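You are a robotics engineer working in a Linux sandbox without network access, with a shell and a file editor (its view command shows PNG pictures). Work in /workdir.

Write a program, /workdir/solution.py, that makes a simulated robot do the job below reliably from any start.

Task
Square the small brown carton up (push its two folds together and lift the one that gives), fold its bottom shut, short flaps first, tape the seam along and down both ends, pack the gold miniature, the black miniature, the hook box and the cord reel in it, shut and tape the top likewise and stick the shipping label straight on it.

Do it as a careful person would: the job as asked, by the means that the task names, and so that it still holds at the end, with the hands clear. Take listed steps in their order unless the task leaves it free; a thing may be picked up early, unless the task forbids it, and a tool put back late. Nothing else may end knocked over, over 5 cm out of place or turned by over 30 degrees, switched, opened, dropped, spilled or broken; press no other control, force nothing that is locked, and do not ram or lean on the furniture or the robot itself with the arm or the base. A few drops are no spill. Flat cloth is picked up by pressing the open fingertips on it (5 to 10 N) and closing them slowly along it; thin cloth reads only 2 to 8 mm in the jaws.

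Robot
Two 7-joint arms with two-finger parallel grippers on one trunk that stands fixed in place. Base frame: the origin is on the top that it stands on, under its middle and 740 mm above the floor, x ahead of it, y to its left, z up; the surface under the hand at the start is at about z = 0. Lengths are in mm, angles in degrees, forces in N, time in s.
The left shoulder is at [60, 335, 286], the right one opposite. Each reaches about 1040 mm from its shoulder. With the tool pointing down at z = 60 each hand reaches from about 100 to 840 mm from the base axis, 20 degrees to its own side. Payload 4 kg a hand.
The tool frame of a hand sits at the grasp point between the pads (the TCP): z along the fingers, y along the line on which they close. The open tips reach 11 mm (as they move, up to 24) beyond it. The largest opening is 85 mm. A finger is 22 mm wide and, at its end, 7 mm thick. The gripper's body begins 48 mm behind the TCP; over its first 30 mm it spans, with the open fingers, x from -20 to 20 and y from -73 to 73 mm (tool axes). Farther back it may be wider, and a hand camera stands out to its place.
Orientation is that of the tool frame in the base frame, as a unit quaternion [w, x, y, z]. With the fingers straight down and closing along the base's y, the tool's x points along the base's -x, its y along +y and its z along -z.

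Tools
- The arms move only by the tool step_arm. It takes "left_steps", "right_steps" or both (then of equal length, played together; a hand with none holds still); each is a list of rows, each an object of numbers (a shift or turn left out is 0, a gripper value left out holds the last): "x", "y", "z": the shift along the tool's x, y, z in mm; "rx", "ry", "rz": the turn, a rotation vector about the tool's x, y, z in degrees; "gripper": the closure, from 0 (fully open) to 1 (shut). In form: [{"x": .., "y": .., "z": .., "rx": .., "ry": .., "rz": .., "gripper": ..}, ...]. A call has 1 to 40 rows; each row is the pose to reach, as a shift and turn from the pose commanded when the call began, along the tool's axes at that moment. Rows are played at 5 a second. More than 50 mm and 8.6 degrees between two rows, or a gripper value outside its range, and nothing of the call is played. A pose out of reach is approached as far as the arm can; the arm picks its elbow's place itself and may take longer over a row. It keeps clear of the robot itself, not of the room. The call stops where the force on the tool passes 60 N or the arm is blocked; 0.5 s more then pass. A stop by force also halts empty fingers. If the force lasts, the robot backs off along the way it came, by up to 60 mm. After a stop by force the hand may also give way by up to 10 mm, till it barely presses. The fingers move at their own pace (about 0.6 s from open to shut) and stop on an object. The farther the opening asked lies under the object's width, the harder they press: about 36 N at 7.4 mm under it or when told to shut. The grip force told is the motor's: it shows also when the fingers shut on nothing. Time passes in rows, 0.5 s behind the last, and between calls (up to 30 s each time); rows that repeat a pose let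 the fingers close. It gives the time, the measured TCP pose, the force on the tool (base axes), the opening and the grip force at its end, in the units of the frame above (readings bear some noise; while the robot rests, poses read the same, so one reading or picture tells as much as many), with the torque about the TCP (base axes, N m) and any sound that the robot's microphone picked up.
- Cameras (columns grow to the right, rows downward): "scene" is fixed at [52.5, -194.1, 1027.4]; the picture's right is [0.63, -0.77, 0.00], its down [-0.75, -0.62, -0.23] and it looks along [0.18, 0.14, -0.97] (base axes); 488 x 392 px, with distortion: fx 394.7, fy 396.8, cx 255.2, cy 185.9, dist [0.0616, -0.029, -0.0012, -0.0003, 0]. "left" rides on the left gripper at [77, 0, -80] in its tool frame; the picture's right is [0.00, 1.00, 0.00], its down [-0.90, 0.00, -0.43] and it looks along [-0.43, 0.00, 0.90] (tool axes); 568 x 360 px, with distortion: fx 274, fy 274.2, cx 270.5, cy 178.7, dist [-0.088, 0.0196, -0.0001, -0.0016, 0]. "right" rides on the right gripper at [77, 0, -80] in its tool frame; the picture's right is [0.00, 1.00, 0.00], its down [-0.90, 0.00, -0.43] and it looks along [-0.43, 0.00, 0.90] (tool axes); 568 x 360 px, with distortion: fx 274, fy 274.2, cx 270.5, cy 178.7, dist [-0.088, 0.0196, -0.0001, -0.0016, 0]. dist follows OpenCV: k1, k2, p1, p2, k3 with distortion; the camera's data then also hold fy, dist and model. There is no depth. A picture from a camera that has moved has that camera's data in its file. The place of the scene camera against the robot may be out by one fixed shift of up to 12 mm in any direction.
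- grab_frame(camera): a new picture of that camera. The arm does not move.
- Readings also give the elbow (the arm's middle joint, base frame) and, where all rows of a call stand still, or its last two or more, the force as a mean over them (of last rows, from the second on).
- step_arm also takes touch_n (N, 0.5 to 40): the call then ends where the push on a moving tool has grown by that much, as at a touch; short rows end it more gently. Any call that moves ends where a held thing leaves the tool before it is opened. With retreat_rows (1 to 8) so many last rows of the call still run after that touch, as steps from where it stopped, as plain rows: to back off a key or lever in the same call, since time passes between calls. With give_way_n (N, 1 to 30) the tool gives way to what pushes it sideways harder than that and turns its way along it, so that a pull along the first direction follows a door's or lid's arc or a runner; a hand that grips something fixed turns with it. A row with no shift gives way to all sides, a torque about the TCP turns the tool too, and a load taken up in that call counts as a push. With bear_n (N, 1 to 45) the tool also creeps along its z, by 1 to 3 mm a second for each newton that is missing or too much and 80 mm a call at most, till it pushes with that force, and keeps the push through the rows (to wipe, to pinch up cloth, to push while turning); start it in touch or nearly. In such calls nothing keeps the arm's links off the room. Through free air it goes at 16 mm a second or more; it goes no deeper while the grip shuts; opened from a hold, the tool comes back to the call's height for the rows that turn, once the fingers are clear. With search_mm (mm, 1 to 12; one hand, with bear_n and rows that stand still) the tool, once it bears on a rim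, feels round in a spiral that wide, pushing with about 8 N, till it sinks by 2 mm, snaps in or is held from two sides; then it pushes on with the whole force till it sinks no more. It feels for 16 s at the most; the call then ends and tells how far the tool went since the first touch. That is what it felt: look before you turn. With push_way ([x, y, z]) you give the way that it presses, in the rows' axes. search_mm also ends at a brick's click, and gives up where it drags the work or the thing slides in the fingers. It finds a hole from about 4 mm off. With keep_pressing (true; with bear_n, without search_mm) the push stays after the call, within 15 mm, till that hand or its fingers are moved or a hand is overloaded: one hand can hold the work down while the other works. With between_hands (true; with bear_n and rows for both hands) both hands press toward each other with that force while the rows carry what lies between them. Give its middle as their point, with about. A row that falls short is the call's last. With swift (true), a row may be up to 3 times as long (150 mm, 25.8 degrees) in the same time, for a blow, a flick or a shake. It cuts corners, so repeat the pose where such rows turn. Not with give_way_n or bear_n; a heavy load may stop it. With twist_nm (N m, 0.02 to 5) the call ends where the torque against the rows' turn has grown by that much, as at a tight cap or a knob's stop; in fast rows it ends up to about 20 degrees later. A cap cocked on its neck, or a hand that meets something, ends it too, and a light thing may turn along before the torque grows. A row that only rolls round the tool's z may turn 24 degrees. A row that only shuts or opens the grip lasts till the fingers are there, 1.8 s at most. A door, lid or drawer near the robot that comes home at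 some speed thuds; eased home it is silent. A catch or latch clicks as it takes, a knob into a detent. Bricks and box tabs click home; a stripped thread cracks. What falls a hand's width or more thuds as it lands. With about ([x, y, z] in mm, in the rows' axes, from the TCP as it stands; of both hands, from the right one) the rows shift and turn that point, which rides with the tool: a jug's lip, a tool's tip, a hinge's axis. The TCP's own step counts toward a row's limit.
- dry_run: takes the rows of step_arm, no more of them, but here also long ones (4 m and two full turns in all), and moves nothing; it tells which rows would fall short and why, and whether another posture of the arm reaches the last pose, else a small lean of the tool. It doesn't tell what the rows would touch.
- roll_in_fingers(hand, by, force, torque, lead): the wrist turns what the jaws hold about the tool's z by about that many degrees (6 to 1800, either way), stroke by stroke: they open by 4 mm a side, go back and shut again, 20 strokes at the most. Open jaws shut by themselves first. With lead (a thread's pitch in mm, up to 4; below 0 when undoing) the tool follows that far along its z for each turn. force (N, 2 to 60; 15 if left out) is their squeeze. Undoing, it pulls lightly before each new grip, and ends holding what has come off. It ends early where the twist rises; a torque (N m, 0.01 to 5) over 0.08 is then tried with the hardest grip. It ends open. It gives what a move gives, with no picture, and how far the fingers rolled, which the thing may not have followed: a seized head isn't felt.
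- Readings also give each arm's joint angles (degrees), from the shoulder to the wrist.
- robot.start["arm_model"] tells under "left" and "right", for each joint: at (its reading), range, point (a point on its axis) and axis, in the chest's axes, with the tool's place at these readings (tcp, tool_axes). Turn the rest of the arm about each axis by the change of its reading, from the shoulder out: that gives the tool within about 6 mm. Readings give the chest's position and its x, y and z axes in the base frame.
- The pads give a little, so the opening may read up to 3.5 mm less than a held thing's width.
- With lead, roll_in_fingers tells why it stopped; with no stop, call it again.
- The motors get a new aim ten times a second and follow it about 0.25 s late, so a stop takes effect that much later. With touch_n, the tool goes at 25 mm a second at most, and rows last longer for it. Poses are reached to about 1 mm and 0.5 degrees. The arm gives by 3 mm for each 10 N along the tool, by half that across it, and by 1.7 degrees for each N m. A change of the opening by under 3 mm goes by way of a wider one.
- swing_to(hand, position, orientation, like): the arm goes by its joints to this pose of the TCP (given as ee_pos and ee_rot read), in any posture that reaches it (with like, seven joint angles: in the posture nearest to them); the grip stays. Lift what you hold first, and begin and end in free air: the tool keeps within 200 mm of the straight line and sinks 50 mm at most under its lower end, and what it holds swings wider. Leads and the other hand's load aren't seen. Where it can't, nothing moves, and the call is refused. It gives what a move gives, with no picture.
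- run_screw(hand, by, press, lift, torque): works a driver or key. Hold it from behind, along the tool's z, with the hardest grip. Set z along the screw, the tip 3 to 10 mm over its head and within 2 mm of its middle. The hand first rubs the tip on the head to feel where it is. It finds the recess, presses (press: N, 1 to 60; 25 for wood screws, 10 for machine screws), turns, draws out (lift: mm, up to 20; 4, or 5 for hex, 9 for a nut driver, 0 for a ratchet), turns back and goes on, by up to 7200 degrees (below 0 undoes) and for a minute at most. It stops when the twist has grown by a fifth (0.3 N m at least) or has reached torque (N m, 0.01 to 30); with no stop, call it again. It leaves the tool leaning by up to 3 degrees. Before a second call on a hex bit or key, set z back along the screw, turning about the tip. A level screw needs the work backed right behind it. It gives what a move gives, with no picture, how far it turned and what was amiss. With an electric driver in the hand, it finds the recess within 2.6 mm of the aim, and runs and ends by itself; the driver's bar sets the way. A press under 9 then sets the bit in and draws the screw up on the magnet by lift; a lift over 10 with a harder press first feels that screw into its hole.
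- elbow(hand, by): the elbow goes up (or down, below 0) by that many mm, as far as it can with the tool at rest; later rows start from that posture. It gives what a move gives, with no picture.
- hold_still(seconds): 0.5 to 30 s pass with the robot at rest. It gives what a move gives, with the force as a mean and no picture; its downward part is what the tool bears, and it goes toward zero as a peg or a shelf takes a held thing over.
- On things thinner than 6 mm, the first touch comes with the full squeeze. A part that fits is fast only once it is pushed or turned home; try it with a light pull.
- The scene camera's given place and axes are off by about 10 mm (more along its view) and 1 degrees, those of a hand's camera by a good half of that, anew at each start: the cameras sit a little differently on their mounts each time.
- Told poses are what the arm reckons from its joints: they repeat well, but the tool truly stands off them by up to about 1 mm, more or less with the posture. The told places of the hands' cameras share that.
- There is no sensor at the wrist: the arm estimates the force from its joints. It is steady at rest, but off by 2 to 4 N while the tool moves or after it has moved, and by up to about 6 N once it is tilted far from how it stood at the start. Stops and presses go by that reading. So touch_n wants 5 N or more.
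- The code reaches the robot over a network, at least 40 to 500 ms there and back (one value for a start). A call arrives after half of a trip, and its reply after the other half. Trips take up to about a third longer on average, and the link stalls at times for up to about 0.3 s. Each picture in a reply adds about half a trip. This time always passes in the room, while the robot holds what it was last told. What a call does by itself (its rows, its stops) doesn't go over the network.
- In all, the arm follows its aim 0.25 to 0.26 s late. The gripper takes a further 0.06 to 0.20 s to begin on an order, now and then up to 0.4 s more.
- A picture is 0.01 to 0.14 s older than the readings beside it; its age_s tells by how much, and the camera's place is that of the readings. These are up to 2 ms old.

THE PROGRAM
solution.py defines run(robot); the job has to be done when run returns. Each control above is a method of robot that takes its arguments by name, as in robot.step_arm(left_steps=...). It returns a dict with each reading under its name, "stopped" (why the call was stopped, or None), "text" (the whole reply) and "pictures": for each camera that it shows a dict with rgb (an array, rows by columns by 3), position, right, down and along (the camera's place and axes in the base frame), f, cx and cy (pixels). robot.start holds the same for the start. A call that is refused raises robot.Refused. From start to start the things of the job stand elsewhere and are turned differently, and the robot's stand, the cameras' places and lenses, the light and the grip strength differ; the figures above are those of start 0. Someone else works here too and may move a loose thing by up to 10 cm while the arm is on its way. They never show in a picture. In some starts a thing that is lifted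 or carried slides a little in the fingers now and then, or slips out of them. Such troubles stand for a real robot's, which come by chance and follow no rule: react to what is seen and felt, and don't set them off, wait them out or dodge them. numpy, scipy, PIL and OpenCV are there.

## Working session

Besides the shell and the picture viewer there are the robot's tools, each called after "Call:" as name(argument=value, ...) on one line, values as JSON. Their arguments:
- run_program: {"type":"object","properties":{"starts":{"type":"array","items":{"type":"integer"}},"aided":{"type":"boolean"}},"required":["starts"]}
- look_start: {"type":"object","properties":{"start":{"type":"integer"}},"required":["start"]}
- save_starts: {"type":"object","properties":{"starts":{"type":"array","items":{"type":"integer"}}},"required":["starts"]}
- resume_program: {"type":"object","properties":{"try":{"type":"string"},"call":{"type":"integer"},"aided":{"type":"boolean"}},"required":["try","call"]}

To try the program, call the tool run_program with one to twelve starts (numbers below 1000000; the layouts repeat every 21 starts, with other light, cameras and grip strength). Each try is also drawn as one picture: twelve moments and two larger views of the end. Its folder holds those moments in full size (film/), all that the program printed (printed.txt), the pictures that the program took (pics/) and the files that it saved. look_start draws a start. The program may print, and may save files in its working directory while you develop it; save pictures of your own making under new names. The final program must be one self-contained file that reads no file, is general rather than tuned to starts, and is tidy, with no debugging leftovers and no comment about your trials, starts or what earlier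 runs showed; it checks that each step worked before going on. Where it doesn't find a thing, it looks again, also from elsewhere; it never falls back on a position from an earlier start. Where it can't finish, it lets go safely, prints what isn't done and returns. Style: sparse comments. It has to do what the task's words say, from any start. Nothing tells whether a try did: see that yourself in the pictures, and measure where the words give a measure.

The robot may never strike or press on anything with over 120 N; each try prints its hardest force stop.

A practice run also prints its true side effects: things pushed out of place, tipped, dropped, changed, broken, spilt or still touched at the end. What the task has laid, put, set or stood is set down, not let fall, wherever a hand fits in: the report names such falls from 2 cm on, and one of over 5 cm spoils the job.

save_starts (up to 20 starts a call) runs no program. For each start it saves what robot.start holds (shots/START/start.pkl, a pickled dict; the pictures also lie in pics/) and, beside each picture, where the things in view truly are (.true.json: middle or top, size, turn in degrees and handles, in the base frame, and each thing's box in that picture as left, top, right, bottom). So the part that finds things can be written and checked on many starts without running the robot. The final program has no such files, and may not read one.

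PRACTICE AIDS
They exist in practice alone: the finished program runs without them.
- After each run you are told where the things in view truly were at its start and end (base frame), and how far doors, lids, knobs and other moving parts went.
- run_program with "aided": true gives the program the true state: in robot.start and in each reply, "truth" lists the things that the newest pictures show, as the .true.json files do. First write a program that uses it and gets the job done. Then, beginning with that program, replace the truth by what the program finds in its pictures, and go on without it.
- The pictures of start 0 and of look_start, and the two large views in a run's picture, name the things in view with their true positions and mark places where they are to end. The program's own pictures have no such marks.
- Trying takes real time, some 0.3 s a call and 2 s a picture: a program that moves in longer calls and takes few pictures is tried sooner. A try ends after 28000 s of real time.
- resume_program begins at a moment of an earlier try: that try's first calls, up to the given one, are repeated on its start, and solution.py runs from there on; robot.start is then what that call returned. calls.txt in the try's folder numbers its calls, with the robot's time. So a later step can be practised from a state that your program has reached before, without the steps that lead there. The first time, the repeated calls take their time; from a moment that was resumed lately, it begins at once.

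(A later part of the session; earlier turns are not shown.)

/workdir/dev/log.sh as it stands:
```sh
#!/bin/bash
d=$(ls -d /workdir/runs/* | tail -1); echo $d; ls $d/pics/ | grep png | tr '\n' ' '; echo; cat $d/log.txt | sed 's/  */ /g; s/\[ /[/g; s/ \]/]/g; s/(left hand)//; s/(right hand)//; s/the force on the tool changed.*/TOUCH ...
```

```bash
cd /workdir; cp /tmp/solution_068.py solution.py; for s in 103; do awk '/== 5/{f=1} f' runs/071_start$s/log.txt | cut -c1-230 | grep -v "picture\|travel" | head -70; done
```

```text
== 5 pack it
ARMED {'gold miniature': 0.6981858413993551, 'cord reel': 0.8437216665717951}
T bB=90 body[147,-101,52]/89/90 in[244,-103,8]/89 rB=90
= sightings ['1.44 [366.8 121.8 11.] 71 h80']
244 650s pick:1738 l [367 124 122] d [-0.1 0.8 -0.6] F [2 0 1] w 46.5
245 653s pick:1739 l [367 123 83] d [-0.6 0.1 -0.2] F [1 -1 3] w 46.5
T bB=90 body[147,-101,52]/89/90 fB=90 in[244,-103,8]/89 rB=90
246 654s pick:1740 l [367 123 83] d [-0.6 0.2 -0.2] F [1 -1 3] w 24.1
T bB=90 body[147,-101,52]/89/90 fB=90 gold miniature[367,125,51]/-109/0 in[244,-103,8]/89 rB=90
247 656s pick:1751 l [367 123 203] d [-0.4 0.1 0.2] F [1 1 0] w 24.1
T bB=90 body[147,-101,52]/89/90 gold miniature[368,125,172]/-109/0 in[244,-103,8]/89 rB=90
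DROP [341.6 -10.3 311.1]
250 662s pack_one:1760 l [342 -10 312] d [-0. -0. -0.1] F [1 1 2] w 84.8
T bB=90 black miniature[268,160,42]/-109/59 body[147,-101,52]/89/90 cord reel[211,180,30]/-107/0 gold miniature[384,231,19]/-175/96 hook box[166,197,24]/-110/0 in[244,-103,8]/89 rB=90
251 663s pack:1811 l [342 -10 290] d [-0. 0.2 0.5] F [2 0 2] w 84.8
T bB=90 body[147,-101,52]/89/90 in[244,-103,8]/89 rB=90
252 664s pack:1812 l [342 -10 290] d [-0. 0.2 0.] F [1 -1 2] w 84.8
253 665s pack:1812 r [300 -400 330] d [0. 0.2 0.] F [1 2 -2] w 85.1
T body[147,-101,52]/89/90 in[244,-103,8]/89 rB=90
T W=88 bB=90 body[147,-101,52]/89/90 in[244,-103,8]/89
= sightings ['1.19 [383.6 230.6 5.5] 6 h24', '1.13 [383.5 229.2 11.] 5 h24']
note gold miniature [383.6 230.6 5.5] 5.5 [105. 80. 24.]
T W=88 body[147,-101,52]/89/90 in[244,-103,8]/89 rB=90
= sightings ['1.67 [381.2 230.7 5.5] 5 h24']
263 683s pick:1738 l [381 231 65] d [-0.2 0.1 -0.1] F [2 0 2] w 84.8
264 686s pick:1739 l [381 231 24] d [-0.1 0. -0.6] F [1 -1 2] w 84.8
T bB=90 body[147,-101,52]/89/90 in[244,-103,8]/89 rB=90
265 687s pick:1740 l [381 231 25] d [-0.1 0. -0.1] F [1 0 2] w 81.5
266 689s pick:1751 l [381 230 145] d [-0.6 -0.2 0.2] F [0 -1 -1] w 81.5
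T W=88 body[147,-101,52]/89/90 gold miniature[383,231,139]/-175/96 in[244,-103,8]/89 rB=90
269 700s pack_one:1761 l [262 -145 50] d [-0.4 -0.2 -0.] F [0 1 2] w 81.5
T W=88 bB=90 body[147,-101,52]/89/90 fB=90 gold miniature[263,-142,43]/-91/96 in[244,-103,8]/89 lB=90 rB=90
270 703s pack_one:1762 l [263 -146 28] d [0.3 -1.1 1.9] F [0 2 6] w 81.2
T W=88 bB=90 body[147,-101,52]/89/90 fB=90 gold miniature[263,-143,22]/-91/94 in[244,-103,8]/89 lB=90 rB=90
271 704s pack_one:1766 l [263 -145 28] d [0.2 -0.9 1.8] F [0 2 3] w 85.1
T W=88 bB=90 body[147,-101,52]/89/90 fB=90 gold miniature[263,-142,19]/-91/90 in[244,-103,8]/89 lB=90 rB=90
272 707s pack_one:1768 l [253 -144 260] d [-0. 0.6 0.4] F [0 -1 0] w 85.1
T W=88 bB=90 body[147,-101,52]/89/90 in[244,-103,8]/89 lB=90
T body[147,-101,52]/89/90 in[244,-103,8]/89 rB=90
= sightings []
276 714s pack:1812 l [306 146 203] d [0.1 0.1 0.2] F [0 -1 1] w 85.1
277 715s pack:1812 r [300 -400 330] d [0.1 0.3 0.] F [1 0 -1] w 85.1
T W=88 body[147,-101,52]/89/90 in[244,-103,8]/89
T body[147,-101,52]/89/90 in[244,-103,8]/89 rB=90
= sightings ['0.50 [146.1 300.4 11.] 25 h80']
T W=88 bB=90 body[147,-101,52]/89/90 in[244,-103,8]/89
T W=88 body[147,-101,52]/89/90 in[244,-103,8]/89 rB=90
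T W=88 body[147,-101,52]/89/90 in[244,-103,8]/89 lB=90
= sightings ['0.36 [376.7 -295.2 32.] 88 h105']
T W=88 body[147,-101,52]/89/90 in[244,-103,8]/89
= sightings ['0.50 [636.6 382.3 32.] -0 h105']
T W=88 body[147,-101,52]/89/90 in[244,-103,8]/89 lB=90
T W=88 body[147,-101,52]/89/90 in[244,-103,8]/89
= sightings []
T W=88 bB=90 body[147,-101,52]/89/90 in[244,-103,8]/89
T W=88 body[147,-101,52]/89/90 in[244,-103,8]/89 lB=90
= sightings ['0.71 [399.8 -304.9 32.] 90 h105', '0.48 [304.8 -365.3 0.] 96 h80']
T W=88 body[147,-101,52]/89/90 fB=90 in[244,-103,8]/89 lB=90
= sightings []
TROUBLE the black miniature wasn't found
319 804s give_up:1148 l [300 470 301] d [0.3 -0.1 0.6] F [0 1 1] w 85.1
320 805s draw_back:1126 l [300 470 350] d [-0.3 0. 0.2] F [2 -1 0] w 85.1
321 807s give_up:1148 r [154 -410 324] d [-0.2 -0.3 -0.] F [-1 0 -3] w 85.1
322 808s draw_back:1126 r [152 -398 372] d [-0.2 -0.4 0.1] F [0 2 -1] w 85.1
T W=88 body[147,-101,52]/89/90 in[244,-103,8]/89 lB=90
```

```bash
cd /workdir; for s in 102 103 104 106 108 109; do echo == $s; awk '/== 1/{f=1} /== 2/{f=0} f' runs/071_start$s/log.txt | grep "plan_rise\|find_flat\|STOP\|SHORT" | cut -c1-150; done; cat src/p2.py
```

```text
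== 102
= plan_rise [181.5 -152.5 -14.6] [187.7 -163.4 -19.6] 15.5
= find_flat [114.6 -169.2 0.] 0.2 [293. 406. 12.] q [0.6]
= find_flat [179. -157.5 0.] -10.2 [293. 406. 12.] q [0.77]
= plan_rise [179. -157.5 -10.2] [188. -163.4 -19.5] 12.4
= find_flat [178.9 -157.7 0.] -10.2 [293. 406. 12.] q [0.52]
56 STOP stopped in row 3 (left hand): the held thing left the tool; the commanded pose is now the measured one ('l', [286.0, -0.7, 242.8], [-0.7, -0.1
58 STOP stopped in row 5 (left hand): the held thing left the tool; the commanded pose is now the measured one ('l', [275.0, -33.4, 238.1], [-1.2, -0.
67 STOP stopped in row 4 (left hand): the held thing left the tool; the commanded pose is now the measured one ('l', [310.5, 28.0, 174.2], [-1.6, 0.1,
== 103
= plan_rise [158.3 -170.6 -11.8] [203. -122.7 -18.5] 14.8
= find_flat [120.9 -216.5 0.] -8.9 [293. 406. 12.] q [0.66]
= find_flat [152.3 -181. 0.] -7.1 [293. 406. 12.] q [0.79]
= find_flat [152.9 -181.4 0.] -7.4 [293. 406. 12.] q [0.54]
= find_flat [155.6 -176. 0.] -8.5 [293. 406. 12.] q [0.8]
= plan_rise [155.6 -176. -8.5] [203.1 -122.5 -18.5] 14.5
= find_flat [156.6 -171.6 0.] -8.7 [293. 406. 12.] q [0.49]
69 STOP stopped in row 7 (left hand): the held thing left the tool; the commanded pose is now the measured one ('l', [283.2, 47.7, 244.3], [0.6, 1.7, 
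79 STOP stopped in row 3 (left hand): the held thing left the tool; the commanded pose is now the measured one ('l', [321.4, 69.3, 175.0], [-3.8, -1.2
== 104
= plan_rise [145.6 -149. -10.2] [194.8 -136.5 -20.4] 9.6
= find_flat [112.2 -203.3 0.] -5.7 [293. 406. 12.] q [0.58]
= find_flat [143.7 -157.4 0.] -6.7 [293. 406. 12.] q [0.68]
= plan_rise [143.7 -157.4 -6.7] [196.5 -137.5 -19.8] 9.2
= find_flat [142.6 -154.6 0.] -6.5 [293. 406. 12.] q [0.66]
59 STOP stopped in row 4 (left hand): the held thing left the tool; the commanded pose is now the measured one ('l', [278.0, 11.3, 240.0], [-1.3, 1.2,
68 STOP stopped in row 3 (left hand): the held thing left the tool; the commanded pose is now the measured one ('l', [317.9, 51.5, 173.9], [-0.3, 4.6,
== 106
= plan_rise [162.1 -140.1 -11.1] [200.9 -110.7 -30.9] 14.7
= find_flat [147.4 -160.3 0.] -8.8 [293. 406. 12.] q [0.59]
= find_flat [159.4 -144.7 0.] -8.7 [293. 406. 12.] q [0.72]
= plan_rise [159.4 -144.7 -8.7] [198.3 -115.6 -30.8] 14.1
= find_flat [157.3 -141.7 0.] -7.7 [293. 406. 12.] q [0.51]
56 STOP stopped in row 3 (left hand): the held thing left the tool; the commanded pose is now the measured one ('l', [312.0, 33.1, 243.3], [-0.6, 0.3,
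66 STOP stopped in row 3 (left hand): the held thing left the tool; the commanded pose is now the measured one ('l', [352.8, 45.3, 173.8], [-0.2, 1.3,
== 108
= plan_rise [154.4 -185.8 -17.5] [189.2 -160.3 -17.6] 5.5
= find_flat [114. -172.8 0.] -31.2 [293. 406. 12.] q [0.53]
= find_flat [148.9 -181.3 0.] -25.2 [293. 406. 12.] q [0.7]
= find_flat [148.9 -181.2 0.] -25.7 [293. 406. 12.] q [0.56]
= find_flat [152.6 -184.7 0.] -21.6 [293. 406. 12.] q [0.67]
= plan_rise [152.6 -184.7 -21.6] [186.9 -160.3 -18.3] 5.5
= find_flat [152.8 -181.1 0.] -20.9 [293. 406. 12.] q [0.38]
69 STOP stopped in row 3 (left hand): the held thing left the tool; the commanded pose is now the measured one ('l', [279.7, 5.0, 241.3], [-0.4, -0.8,
== 109
= plan_rise [148.2 -152.5 -5.9] [216.9 -154.3 -13.7] 9.7
= find_flat [149.9 -196.7 0.] -3.8 [293. 406. 12.] q [0.57]
= find_flat [148.8 -160.5 0.] -2.1 [293. 406. 12.] q [0.73]
= plan_rise [148.8 -160.5 -2.1] [220.7 -155.9 -13.4] 9.8
= find_flat [149.5 -156. 0.] -2.0 [293. 406. 12.] q [0.5]
56 STOP stopped in row 3 (left hand): the held thing left the tool; the commanded pose is now the measured one ('l', [298.5, 18.3, 242.3], [-0.6, 0.6,
66 STOP stopped in row 4 (left hand): the held thing left the tool; the commanded pose is now the measured one ('l', [321.5, 45.5, 175.5], [4.0, 0.8, 


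# ---------------------------------------------------------------- the things

FLAT, TUBE = (293, 406, 12), (197, 228, 291)
WALLS, FLAP = 105, 94
LABEL, LABEL_Z = (114, 91, 1), 75
BOARD = (130, 270, 11)
HUB, ROLLER = V(36, 9, 24), V(141.5, -50.5, 0)
GUN_Z = 29
ON_GUN = V(-52, -17, 0), frame(V(1, 0, -1), X)
ITEMS = {'gold miniature': ('yellow', (105, 24, 80)), 'black miniature': ('dark', (105, 24, 80)),
         'hook box': ('yellow', (70, 45, 26)), 'cord reel': ('blue', (52, 52, 37))}


def best_fit(views, parts, places, least):
    fits = [fit(views, parts, c, yaw) + (score,) for c, yaw, score in places]
    fits = [f for f in fits if f[2] >= least]
    return max(fits, key=lambda f: f[2] + f[3]) if fits else None


def find_flat(views, near, radius, least=.35):
    places = search(views, 'card', FLAT, 9, near, radius, range(-88, 90, 4), 'table')[:2]
    found = best_fit(views, [(oblong(*FLAT[:2]), 0, FLAT[2], 'card', 'table')], places, least)
    return found and Block(found[0], wrap(found[1], 180), FLAT)


def find_label(views, near, radius, z=LABEL_Z):
    places = search(views, 'white', LABEL, z, near, radius, range(-90, 90, 5), 'table')
    found = best_fit(views, [(oblong(*LABEL[:2]), z, z, 'white', None)], places, .7)
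    return found and Block(ground(found[0], z), wrap(found[1], 180), LABEL)


def find_gun(views, near, radius):
    top = GUN_Z + HUB[2]
    places = []
    for hub, _, score in search(views, 'red', (58, 58), top, near, radius + 40, [0, 45])[:2]:
        for handle, _, more in search(views, 'red', (120, 20), GUN_Z + 14, hub, 150, range(0, 180, 4)):
            if abs(np.linalg.norm(hub - handle) - 128) < 25:
                yaw = heading(hub - handle) - 11.7
                places.append((hub - rot(Z, yaw) @ ground(HUB), yaw, score + more))
    parts = [(circle(37, *HUB[:2]), top, top, 'red', None), (oblong(124, 20.5, -90, -17), GUN_Z - 14, GUN_Z + 14, 'red', None)]
    found = best_fit(views, parts, places, .55)
    return found and Block(found[0], wrap(found[1]), (307, 125, 58))


def find_board(views, near, radius):
    places = search(views, 'card', BOARD, BOARD[2], near, radius, range(0, 180, 4), 'table')[:2]
    found = best_fit(views, [(oblong(*BOARD[:2]), 0, BOARD[2], 'card', 'table')], places, .35)
    return found and Block(found[0], found[1], BOARD)


def find_leaflet(points):
    """The leaflet, which leans back by 30 degrees, as a stack of blocks, from the features on its front."""
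    P = points[(points[:, 0] > 400) & (points[:, 2] > 12) & (points[:, 2] < 265)]
    foot = P[:, 0] - .577 * P[:, 2]
    tries = [(np.abs(foot - x - k * P[:, 1]) < 6, x, k) for x in range(380, 600, 4) for k in np.arange(-.4, .4, .02)]
    on, x, k = max(tries, key=lambda t: t[0].sum())
    if on.sum() < 25:
        return None
    k, x = np.polyfit(P[on, 1], foot[on], 1)
    ends = np.percentile(P[on, 1], [1, 99])
    front = Block((x + k * ends.mean(), ends.mean(), 0), -np.degrees(np.arctan(k)), (0, 0, 0))
    length = max(440, 820 - np.ptp(ends))
    return [front.part(96 + 13 * n, 0, (192 - 26 * n, length, 45), 45 * n) for n in range(6)]


def fit_rolled_reel(views, near, radius, z):
    """The reel lying on its rims, which show as two blue arcs with cord between them and no blue beside them."""
    arcs = np.array([(25 * np.cos(t), y, z + 26 + 25 * np.sin(t)) for y in (-17, 17, 0) for t in np.radians([40, 73, 107, 140])])
    arcs = np.vstack([arcs, np.c_[circle(48)[::6], np.full(4, z + 26)]])
    c, yaw = ground(near), 0
    for step, span, turns, blur in ((5, radius, range(0, 180, 15), 2), (1, 7, range(-12, 13, 2), .7)):
        u = np.arange(-span, span + 1, step)
        P = c + u[:, None, None, None] * X + u[:, None, None] * Y
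        images = [cv2.GaussianBlur(np.clip(v.tint[1] / .4, 0, 1) * (1 - v.hidden), (0, 0), blur) for v in views]
        seen = sum(~v.unseen(v.pixels(P + (z + 40) * Z)) for v in views)
        blue = np.array([sum(v.sample(image, v.pixels(P + arcs @ rot(Z, yaw + turn).T)) for v, image in zip(views, images))
                         for turn in turns]).reshape(-1, len(u), len(u), 4, 4).mean(4)
        scores = (blue[..., :2].min(3) - blue[..., 2:].sum(3)) / np.maximum(seen, min(len(views), 2))
        k, i, j = np.unravel_index(scores.argmax(), scores.shape)
        c, yaw = P[i, j, 0], yaw + turns[k]
    return (c, yaw, scores.max(), scores.max()) if scores.max() > .25 else None


def lies_flat(size):
    """Whether this is a miniature on its face or back: only its frame has its colour, and it barely fits between the fingers."""
    return size[1] > 72


def sightings(views, name, near, radius, others, lies):
    """Scores (2 at most) and places. lies: pairs of a size, as the thing may lie, and the height of what it may lie on."""
    colour, results = ITEMS[name][0], []
    for size, z in lies:
        reel, top = name == 'cord reel', z + size[2]
        if reel and size[2] > 40:
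            found = fit_rolled_reel(views, near, radius, z)
        else:
            places = search(views, colour, (46, 46) if reel else size, top, near, radius, [0, 45] if reel else range(0, 180, 6),
                            bar=12 if lies_flat(size) else None)
            places = [p for p in places if on_bench(p[0]) and all(b.distance(ground(p[0], z + size[2] / 2)) > 8 for b in others)]
            part = circle(26) if reel else oblong(*size[:2]), z if colour == 'yellow' else top, top, colour, None
            found = best_fit(views, [part], places, .3)
        if found:
            results.append((found[2] + found[3], Block(ground(found[0], z), found[1], size)))
    return results


def best(sighted):
    return max(sighted, key=lambda s: s[0], default=(0, None))


def find_box(views, guess, shut, radius):
    """The standing carton near where it should be. Flaps may be bent, so its walls count most."""
    top = guess.size[2]
    if shut:
        low, high, edges = top - WALLS, top, ('inner', 'top', 'foot') if top == WALLS else ('inner', 'top')
    else:
        low, high, edges = 0, top - FLAP - 5, ('inner', 'foot')
    parts = [(oblong(*TUBE[:2]), low, high, 'card', 'any')]
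    shifts = np.linspace(-radius, radius, int(radius / 20) + 2)
    fits = [fit(views, parts, guess.at(x, y), guess.yaw, (14, 7, 3), edges) for x, y in [(0, 0)] + list(product(shifts, shifts))]
    c, yaw, share = max(fits, key=lambda f: f[2])
    return Block(c, yaw, guess.size) if share >= .45 else None


def tape_on_end(views, box, side):
    """How much more orange the upper middle of an end wall is than the card beside it."""
    x, z = np.meshgrid([-10, 0, 10, -60, -45, 45, 60], box.size[2] - np.arange(10, 33, 4))
    P = box.c + np.stack([x, 0 * x + side * TUBE[1] / 2, z], -1) @ box.R.T
    view = max(views, key=lambda v: side * unit(v.pose()[0] - P[0, 0]) @ box.R[:, 1])
    red, blue = (view.sample(tint, view.pixels(P)) for tint in view.tint)
    orange = red - blue
    return np.median(orange[:, :3]) - np.median(orange[:, 3:])


def hub_in_hand(view, tool):
    """Shift (x, y, z) and pitch of the tape gun against the way in which it should lie in the hand."""
    view.hidden[:] = 0
    G = tool[1] @ ON_GUN[1].T
    rim = np.c_[circle(37.5, *HUB[:2]), np.full(24, HUB[2])]

    def moved(P, x):
        return tool[0] + ((P - ON_GUN[0]) @ rot(Y, x[3]).T + x[:3]) @ G.T

    x = np.zeros(4)
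    for span in (30, 12, 6, 6):
        P = moved(rim, x)
        at, normal, ok, seen = find_edges(view, 'red', None, P, unit(np.roll(P, 1, 0) - np.roll(P, -1, 0)), P.mean(0), span)
        if ok.sum() < 8:
            return None
        across = at[:, None] + np.arange(-6, 6.1, .5)[:, None] * normal[:, None]
        at = across[range(len(at)), view.sample(view.logs().sum(2), across).argmin(1)]  # the dark groove round the hub
        x = least_squares(lambda y: np.r_[((view.pixels(moved(rim, y)) - at) * normal).sum(1)[ok], y * (.05, .05, 2, 1.5)], x, loss='cauchy', f_scale=span / 4).x
    return x


def label_in_hand(view, at):
    """Shift along and across, turn and droop of a label that should hang from at along its x, or None."""
    P, D = contour(oblong(*LABEL[:2], LABEL[0] / 2), 0, 0, 999 * Z + 50 * X, ['top'])
    P, D = P[P[:, 0] > 8], D[P[:, 0] > 8]

    def moved(P, x):
        return at.at() + (P @ rot(Z, x[2]).T + ground(x)) @ (at.R @ rot(Y, 54 + x[3])).T

    def misses(x):
        return ((view.pixels(moved(P, x)) - edge) * normal).sum(1)[ok]

    # Glare on the tape looks like paper, so several guesses are tried.
    fits = []
    for first, shift, turn in product((25, 10), (0, -8, 8), (0, -9, 9)):
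        x = V(0, shift, turn, 0)
        for span in (first, 8, 5, 3):
            Q = moved(P, x)
            edge, normal, ok, seen = find_edges(view, 'paper', 'any', Q, moved(P + D, x) - Q, Q.mean(0), span)
            x = least_squares(lambda y: np.r_[misses(y), y * (.1, .05, .1, .1)], x, loss='cauchy', f_scale=span / 4).x
        fits.append(((np.abs(misses(x)) < 1).sum() / max(seen.sum(), 40), x))
    share, x = max(fits, key=lambda f: f[0])
    return x if share > .7 else None
```

```bash
cd /workdir; for s in 102 104 109; do echo "=== $s"; awk '/== 5/{f=1} f' runs/071_start$s/log.txt | sed 's/ bB=90//g; s/ fB=90//; s/ lB=90//; s/ rB=90//; s/body\[[^ ]*//; s/ in\[[^ ]*//; s/ W=[0-9]*//' | cut -c1-170 | grep -v "picture\|travel\|^T *$\|pack:\|find_box\|note carton" | grep -v "pack_one:1768\|pack_one:1766\|pack_one:1761\|pick:1751\|pick:1738" | head -60; done
```

```text
=== 102
== 5 pack it
ARMED {'gold miniature': 0.6981858413993551, 'cord reel': 0.8437216665717951}
= sightings ['1.36 [151.4 152.3 11.] 93 h80']
215 589s pick:1739 r [151 154 83] d [0.1 -0.1 -0.3] F [0 0 0] w 46.0
216 590s pick:1740 r [151 154 83] d [0.2 -0. 0.1] F [1 -1 0] w 23.9
T  gold miniature[150,156,51]/93/0
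T  gold miniature[150,155,171]/93/0
DROP [203.3 37.6 346.9]
219 596s pack_one:1760 r [203 38 347] d [0.2 0.2 -0.] F [0 0 -1] w 85.3
T black miniature[219,169,51]/95/0  gold miniature[172,56,19]/-61/87
= sightings ['1.32 [171.8 56.1 0.] 119 h24', '1.29 [171.9 55.2 5.5] 118 h24']
note gold miniature [171.8 56.1 0.] 119.1 [105. 80. 24.]
= sightings ['1.44 [173.7 56.1 0.] 117 h24']
239 634s pick:1739 r [174 56 19] d [0.1 -0.2 -0.5] F [0 -1 2] w 85.3
240 636s pick:1740 r [174 56 20] d [-0.1 -0.2 0.2] F [-1 -1 2] w 81.1
T  gold miniature[173,57,19]/-62/88
T  gold miniature[173,56,140]/-62/87
T  gold miniature[262,-149,49]/-89/87
245 646s pack_one:1762 r [262 -149 27] d [-0.1 0.1 0.5] F [1 2 0] w 80.9
T  gold miniature[262,-148,26]/-89/88
T  gold miniature[262,-148,19]/-89/90
= sightings ['1.60 [220.2 168.3 11.] 95 h80']
251 657s pick:1739 r [218 164 83] d [0.3 0.2 -0.1] F [1 1 0] w 46.3
252 659s pick:1740 r [218 164 83] d [0.5 0.2 -0.1] F [1 1 0] w 23.9
T black miniature[217,168,51]/94/1 
T black miniature[217,168,171]/94/1 
T black miniature[226,-74,70]/1/1  gold miniature[260,-145,19]/-89/90 rT=-3
257 671s pack_one:1762 r [222 -75 79] d [-0.4 -0.5 0.5] F [-1 0 1] w 23.9
T black miniature[226,-74,47]/1/0  gold miniature[258,-143,19]/-90/90
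T black miniature[226,-74,47]/0/0 
T black miniature[226,-73,47]/0/0  gold miniature[258,-142,19]/-90/90
= sightings ['1.88 [362.5 165.7 11.] 93 h26']
T  hook box[344,143,24]/89/0
266 689s pick:1739 TOUCH l [363 165 47] d [0. 0. 0.] F [1 0 3] w 85.5
T  hook box[344,144,24]/89/0
267 690s pick:1744 l [363 165 47] d [0.1 0.6 0.6] F [0 -1 3] w 85.3
268 692s pick:1745 l [362 166 149] d [-0.8 0.7 -0.5] F [1 0 -1] w 85.3
= sightings ['1.14 [343.9 144.1 11.] 89 h26', '0.99 [343.3 144. 0.] 88 h26']
note hook box [343.9 144.1 11.] 88.8 [70. 45. 26.]
= sightings ['1.88 [344.5 143.9 11.] 89 h26']
280 714s pick:1739 l [344 144 30] d [0.3 0.2 -0.3] F [1 -1 0] w 85.3
281 716s pick:1740 l [344 144 30] d [0.3 0.3 -0.1] F [1 -1 -1] w 69.9
T  hook box[343,144,144]/89/0
T  hook box[248,-129,67]/0/0
286 740s pack_one:1762 l [248 -129 50] d [0. 0.2 0.5] F [1 0 2] w 69.9
T  hook box[248,-128,44]/0/0
T  hook box[248,-128,44]/1/0
291 750s pick:1731 l [284 162 155] d [0. 0.3 0.8] F [0 -1 -1] w 84.8
= sightings ['1.75 [284.5 161.7 11.] 45 h37']
294 754s pick:1739 l [285 162 34] d [0.3 0.4 0.] F [-1 0 0] w 74.1
295 756s pick:1740 l [285 162 34] d [0.3 0.4 0.4] F [0 -1 0] w 50.7
T  cord reel[284,163,30]/93/0
T  cord reel[284,162,150]/93/0
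DROP [259.8 -63.7 259.8]
299 764s pack_one:1760 l [260 -64 260] d [-0.2 -0.5 0.5] F [0 0 -1] w 85.3
T black miniature[227,-74,47]/-3/0  cord reel[255,-29,33]/-4/90
T  cord reel[255,-30,33]/-4/90
= sightings ['1.01 [255.9 -28.5 0.] -6 h52', '1.00 [256.9 -30.5 11.] -6 h52']
= sightings ['1.35 [256.7 -29.2 0.] -6 h52', '1.31 [256.7 -31.2 11.] -4 h52']
== finished
=== 104
== 5 pack it
ARMED {'black miniature': 1.0888501357076088, 'cord reel': 0.9219919371805917}
= sightings ['0.86 [452.1 195.3 11.] 101 h80']
210 573s pick:1739 l [452 198 83] d [0.3 0.1 0.] F [2 1 1] w 46.0
211 574s pick:1740 l [451 197 83] d [-0.5 -0.1 0.] F [2 1 1] w 24.0
T  gold miniature[451,199,165]/-79/0
T  gold miniature[245,-146,63]/-90/1
216 585s pack_one:1762 TOUCH l [245 -148 86] d [0. 0. 0.] F [2 1 1] w 24.0
T  gold miniature[245,-146,47]/-90/0
221 594s pick:1731 l [386 186 203] d [-0.4 0.1 0.] F [0 0 -1] w 84.8
= sightings ['1.50 [387.5 185.6 11.] 101 h80']
224 598s pick:1739 l [387 186 83] d [-0.3 0.1 -0.3] F [2 2 2] w 46.0
225 600s pick:1740 l [387 186 83] d [-0.3 0.2 -0.3] F [2 2 1] w 24.0
T black miniature[387,186,51]/-79/1 
T black miniature[387,186,171]/-79/1 
T black miniature[206,-147,264]/-90/0 
DROP [205.5 -147. 295.9]
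T black miniature[210,-146,47]/-92/0  gold miniature[245,-147,47]/-89/0
= sightings ['1.63 [209.8 -146.7 11.] 89 h80', '1.50 [210.1 -145.8 0.] 89 h80']
= sightings ['1.75 [242.8 156.3 11.] 102 h26']
248 646s pick:1739 r [242 156 30] d [0.1 -0.5 0.1] F [-1 1 -1] w 85.2
249 648s pick:1740 r [242 156 30] d [0.1 -0.3 0.6] F [0 0 0] w 70.0
T  hook box[242,156,24]/-79/0
T  hook box[242,156,143]/-79/0
T  hook box[225,-47,43]/180/0
254 660s pack_one:1762 r [225 -47 27] d [-0.1 0.2 1.3] F [-3 0 2] w 70.0
T  hook box[225,-47,20]/180/0
= sightings ['1.68 [318.3 172.5 11.] 45 h37']
T cord reel[264,151,30]/-74/0
263 683s pick:1739 TOUCH l [319 172 62] d [0. 0. 0.] F [0 0 2] w 74.0
T cord reel[268,153,30]/-73/0
264 684s pick:1744 l [319 172 63] d [-0.3 0. 0.3] F [0 0 2] w 74.0
T cord reel[267,152,30]/-73/0
265 685s pick:1745 l [318 173 154] d [-0.9 0.5 -0.2] F [0 0 -2] w 74.0
T cord reel[266,152,30]/-73/0
= sightings ['1.74 [266.5 151.9 11.] -0 h37', '1.62 [265.3 151.5 0.] 0 h37']
note cord reel [266.5 151.9 11.] -0.0 [52. 52. 37.]
= sightings ['1.72 [265.8 152.8 11.] 0 h37']
277 709s pick:1739 l [266 152 34] d [-0.3 -0.2 0.] F [0 0 1] w 74.0
278 710s pick:1740 l [266 152 34] d [-0.4 -0.1 0.2] F [0 0 2] w 50.8
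T cord reel[266,153,150]/-73/0
T cord reel[225,-46,241]/-43/0
DROP [224.9 -46.8 245.9]
T cord reel[225,-46,52]/-49/0
= sightings ['1.74 [224.4 -45.8 34.] -0 h37']
== finished
=== 109
== 5 pack it
ARMED {'gold miniature': 0.5760119592361351, 'hook box': -0.03848443927502647}
T  order board[304,184,6]/-14/0
= sightings ['1.23 [327.7 290.8 11.] 166 h80']
232 679s pick:1739 r [329 290 83] d [-0.5 -0.7 -0.2] F [-1 0 0] w 46.4
233 681s pick:1740 r [330 292 83] d [0.6 0.4 0.1] F [0 0 1] w 24.1
T  gold miniature[330,291,51]/-14/1
T  gold miniature[329,291,171]/-14/1
DROP [355.4 84.4 313.2]
236 690s pack_one:1760 r [355 84 313] d [0.1 0.3 0.2] F [-1 -1 1] w 85.3
T  gold miniature[436,-52,12]/98/90
= sightings ['1.46 [436.6 -52.1 0.] 98 h24', '1.21 [436.1 -50.1 5.5] 98 h24']
note gold miniature [436.6 -52.1 0.] 97.8 [105. 80. 24.]
249 725s drag_clear:1706 l [437 -52 178] d [0.3 -0.2 -0.2] F [0 0 2] w 0.0
T  carton leaflet[584,-164,133]/-87/0
250 727s drag_clear:1707 l [436 -52 72] d [-0.4 -0.3 -0.5] F [-1 0 2] w 0.0
251 730s drag_clear:1708 TOUCH l [437 -52 47] d [0. 0. 0.] F [-2 1 3] w 0.0
252 736s drag_clear:1710 l [402 31 74] d [0.2 -0.2 0.5] F [1 0 2] w 0.0
T  gold miniature[405,23,12]/97/90
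253 737s drag_clear:1711 l [402 31 203] d [0.2 -0.1 0.1] F [0 2 4] w 0.0
note gold miniature [401.7 30.9 0.] 97.8 [105. 80. 24.]
= sightings ['1.50 [405.5 23.3 0.] 97 h24', '1.40 [405.3 23.1 5.5] 97 h24']
note gold miniature [405.5 23.3 0.] 96.5 [105. 80. 24.]
= sightings ['1.71 [405.7 23.9 0.] 97 h24']
266 763s pick:1739 l [406 24 22] d [0. -0.3 0.2] F [1 2 2] w 85.3
267 765s pick:1740 l [406 24 22] d [-0.1 -0.1 0.1] F [-1 0 2] w 80.0
T gold miniature[400,64,125]/97/90
T gold miniature[260,-146,42]/90/90
272 776s pack_one:1762 l [261 -146 29] d [0.2 -0.3 0.6] F [1 0 2] w 80.0
T gold miniature[261,-146,19]/90/90
= sightings ['1.57 [315.6 227.7 11.] 166 h80']
279 795s pick:1739 l [316 228 83] d [0.2 0.4 -0.2] F [0 0 3] w 46.4
280 797s pick:1740 l [316 228 83] d [0. 0.4 -0.3] F [0 0 3] w 24.1
T black miniature[314,228,51]/-14/1
T black miniature[313,228,172]/-14/1
T black miniature[220,-71,70]/0/0
285 810s pack_one:1762 l [220 -71 79] d [-0.4 0.1 0.3] F [-1 1 3] w 24.1
T black miniature[219,-71,47]/0/0
T black miniature[220,-71,47]/0/0
290 823s pick:1731 l [280 84 150] d [-0. 0.1 0.] F [-1 2 3] w 84.7
= sightings ['1.49 [280.3 84. 11.] 167 h26']
293 827s pick:1739 l [280 84 30] d [-0. -0.2 0.3] F [-1 0 1] w 84.7
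294 829s pick:1740 l [280 84 30] d [-0. -0.2 0.4] F [-1 1 1] w 69.9
T hook box[280,83,24]/-14/0
T hook box[280,84,144]/-14/0
DROP [280.1 83.8 150.5]
296 833s pack_one:1756 l [280 84 150] d [-0.4 0. 0.2] F [0 2 2] w 85.3
T hook box[279,84,24]/-13/0
= sightings ['1.42 [280. 84.1 11.] 167 h26', '1.29 [280. 84.3 0.] 167 h26']
note hook box [280. 84.1 11.] 166.6 [70. 45. 26.]
= sightings ['1.50 [280.4 84.3 11.] 167 h26']
310 859s pick:1739 l [280 84 30] d [-0. 0.1 -0.4] F [0 0 3] w 85.3
311 861s pick:1740 l [280 84 30] d [-0. 0.1 0.] F [-1 0 4] w 69.9
T hook box[280,84,24]/-13/0
T hook box[280,84,129]/-13/1
T hook box[246,-126,52]/0/1
317 873s pack_one:1762 TOUCH l [246 -126 66] d [0. 0. 0.] F [1 2 4] w 69.9
T hook box[246,-126,44]/0/1
T hook box[246,-126,44]/0/0
322 884s pick:1731 l [299 161 154] d [-0.2 0.2 0.] F [1 2 2] w 85.3
```

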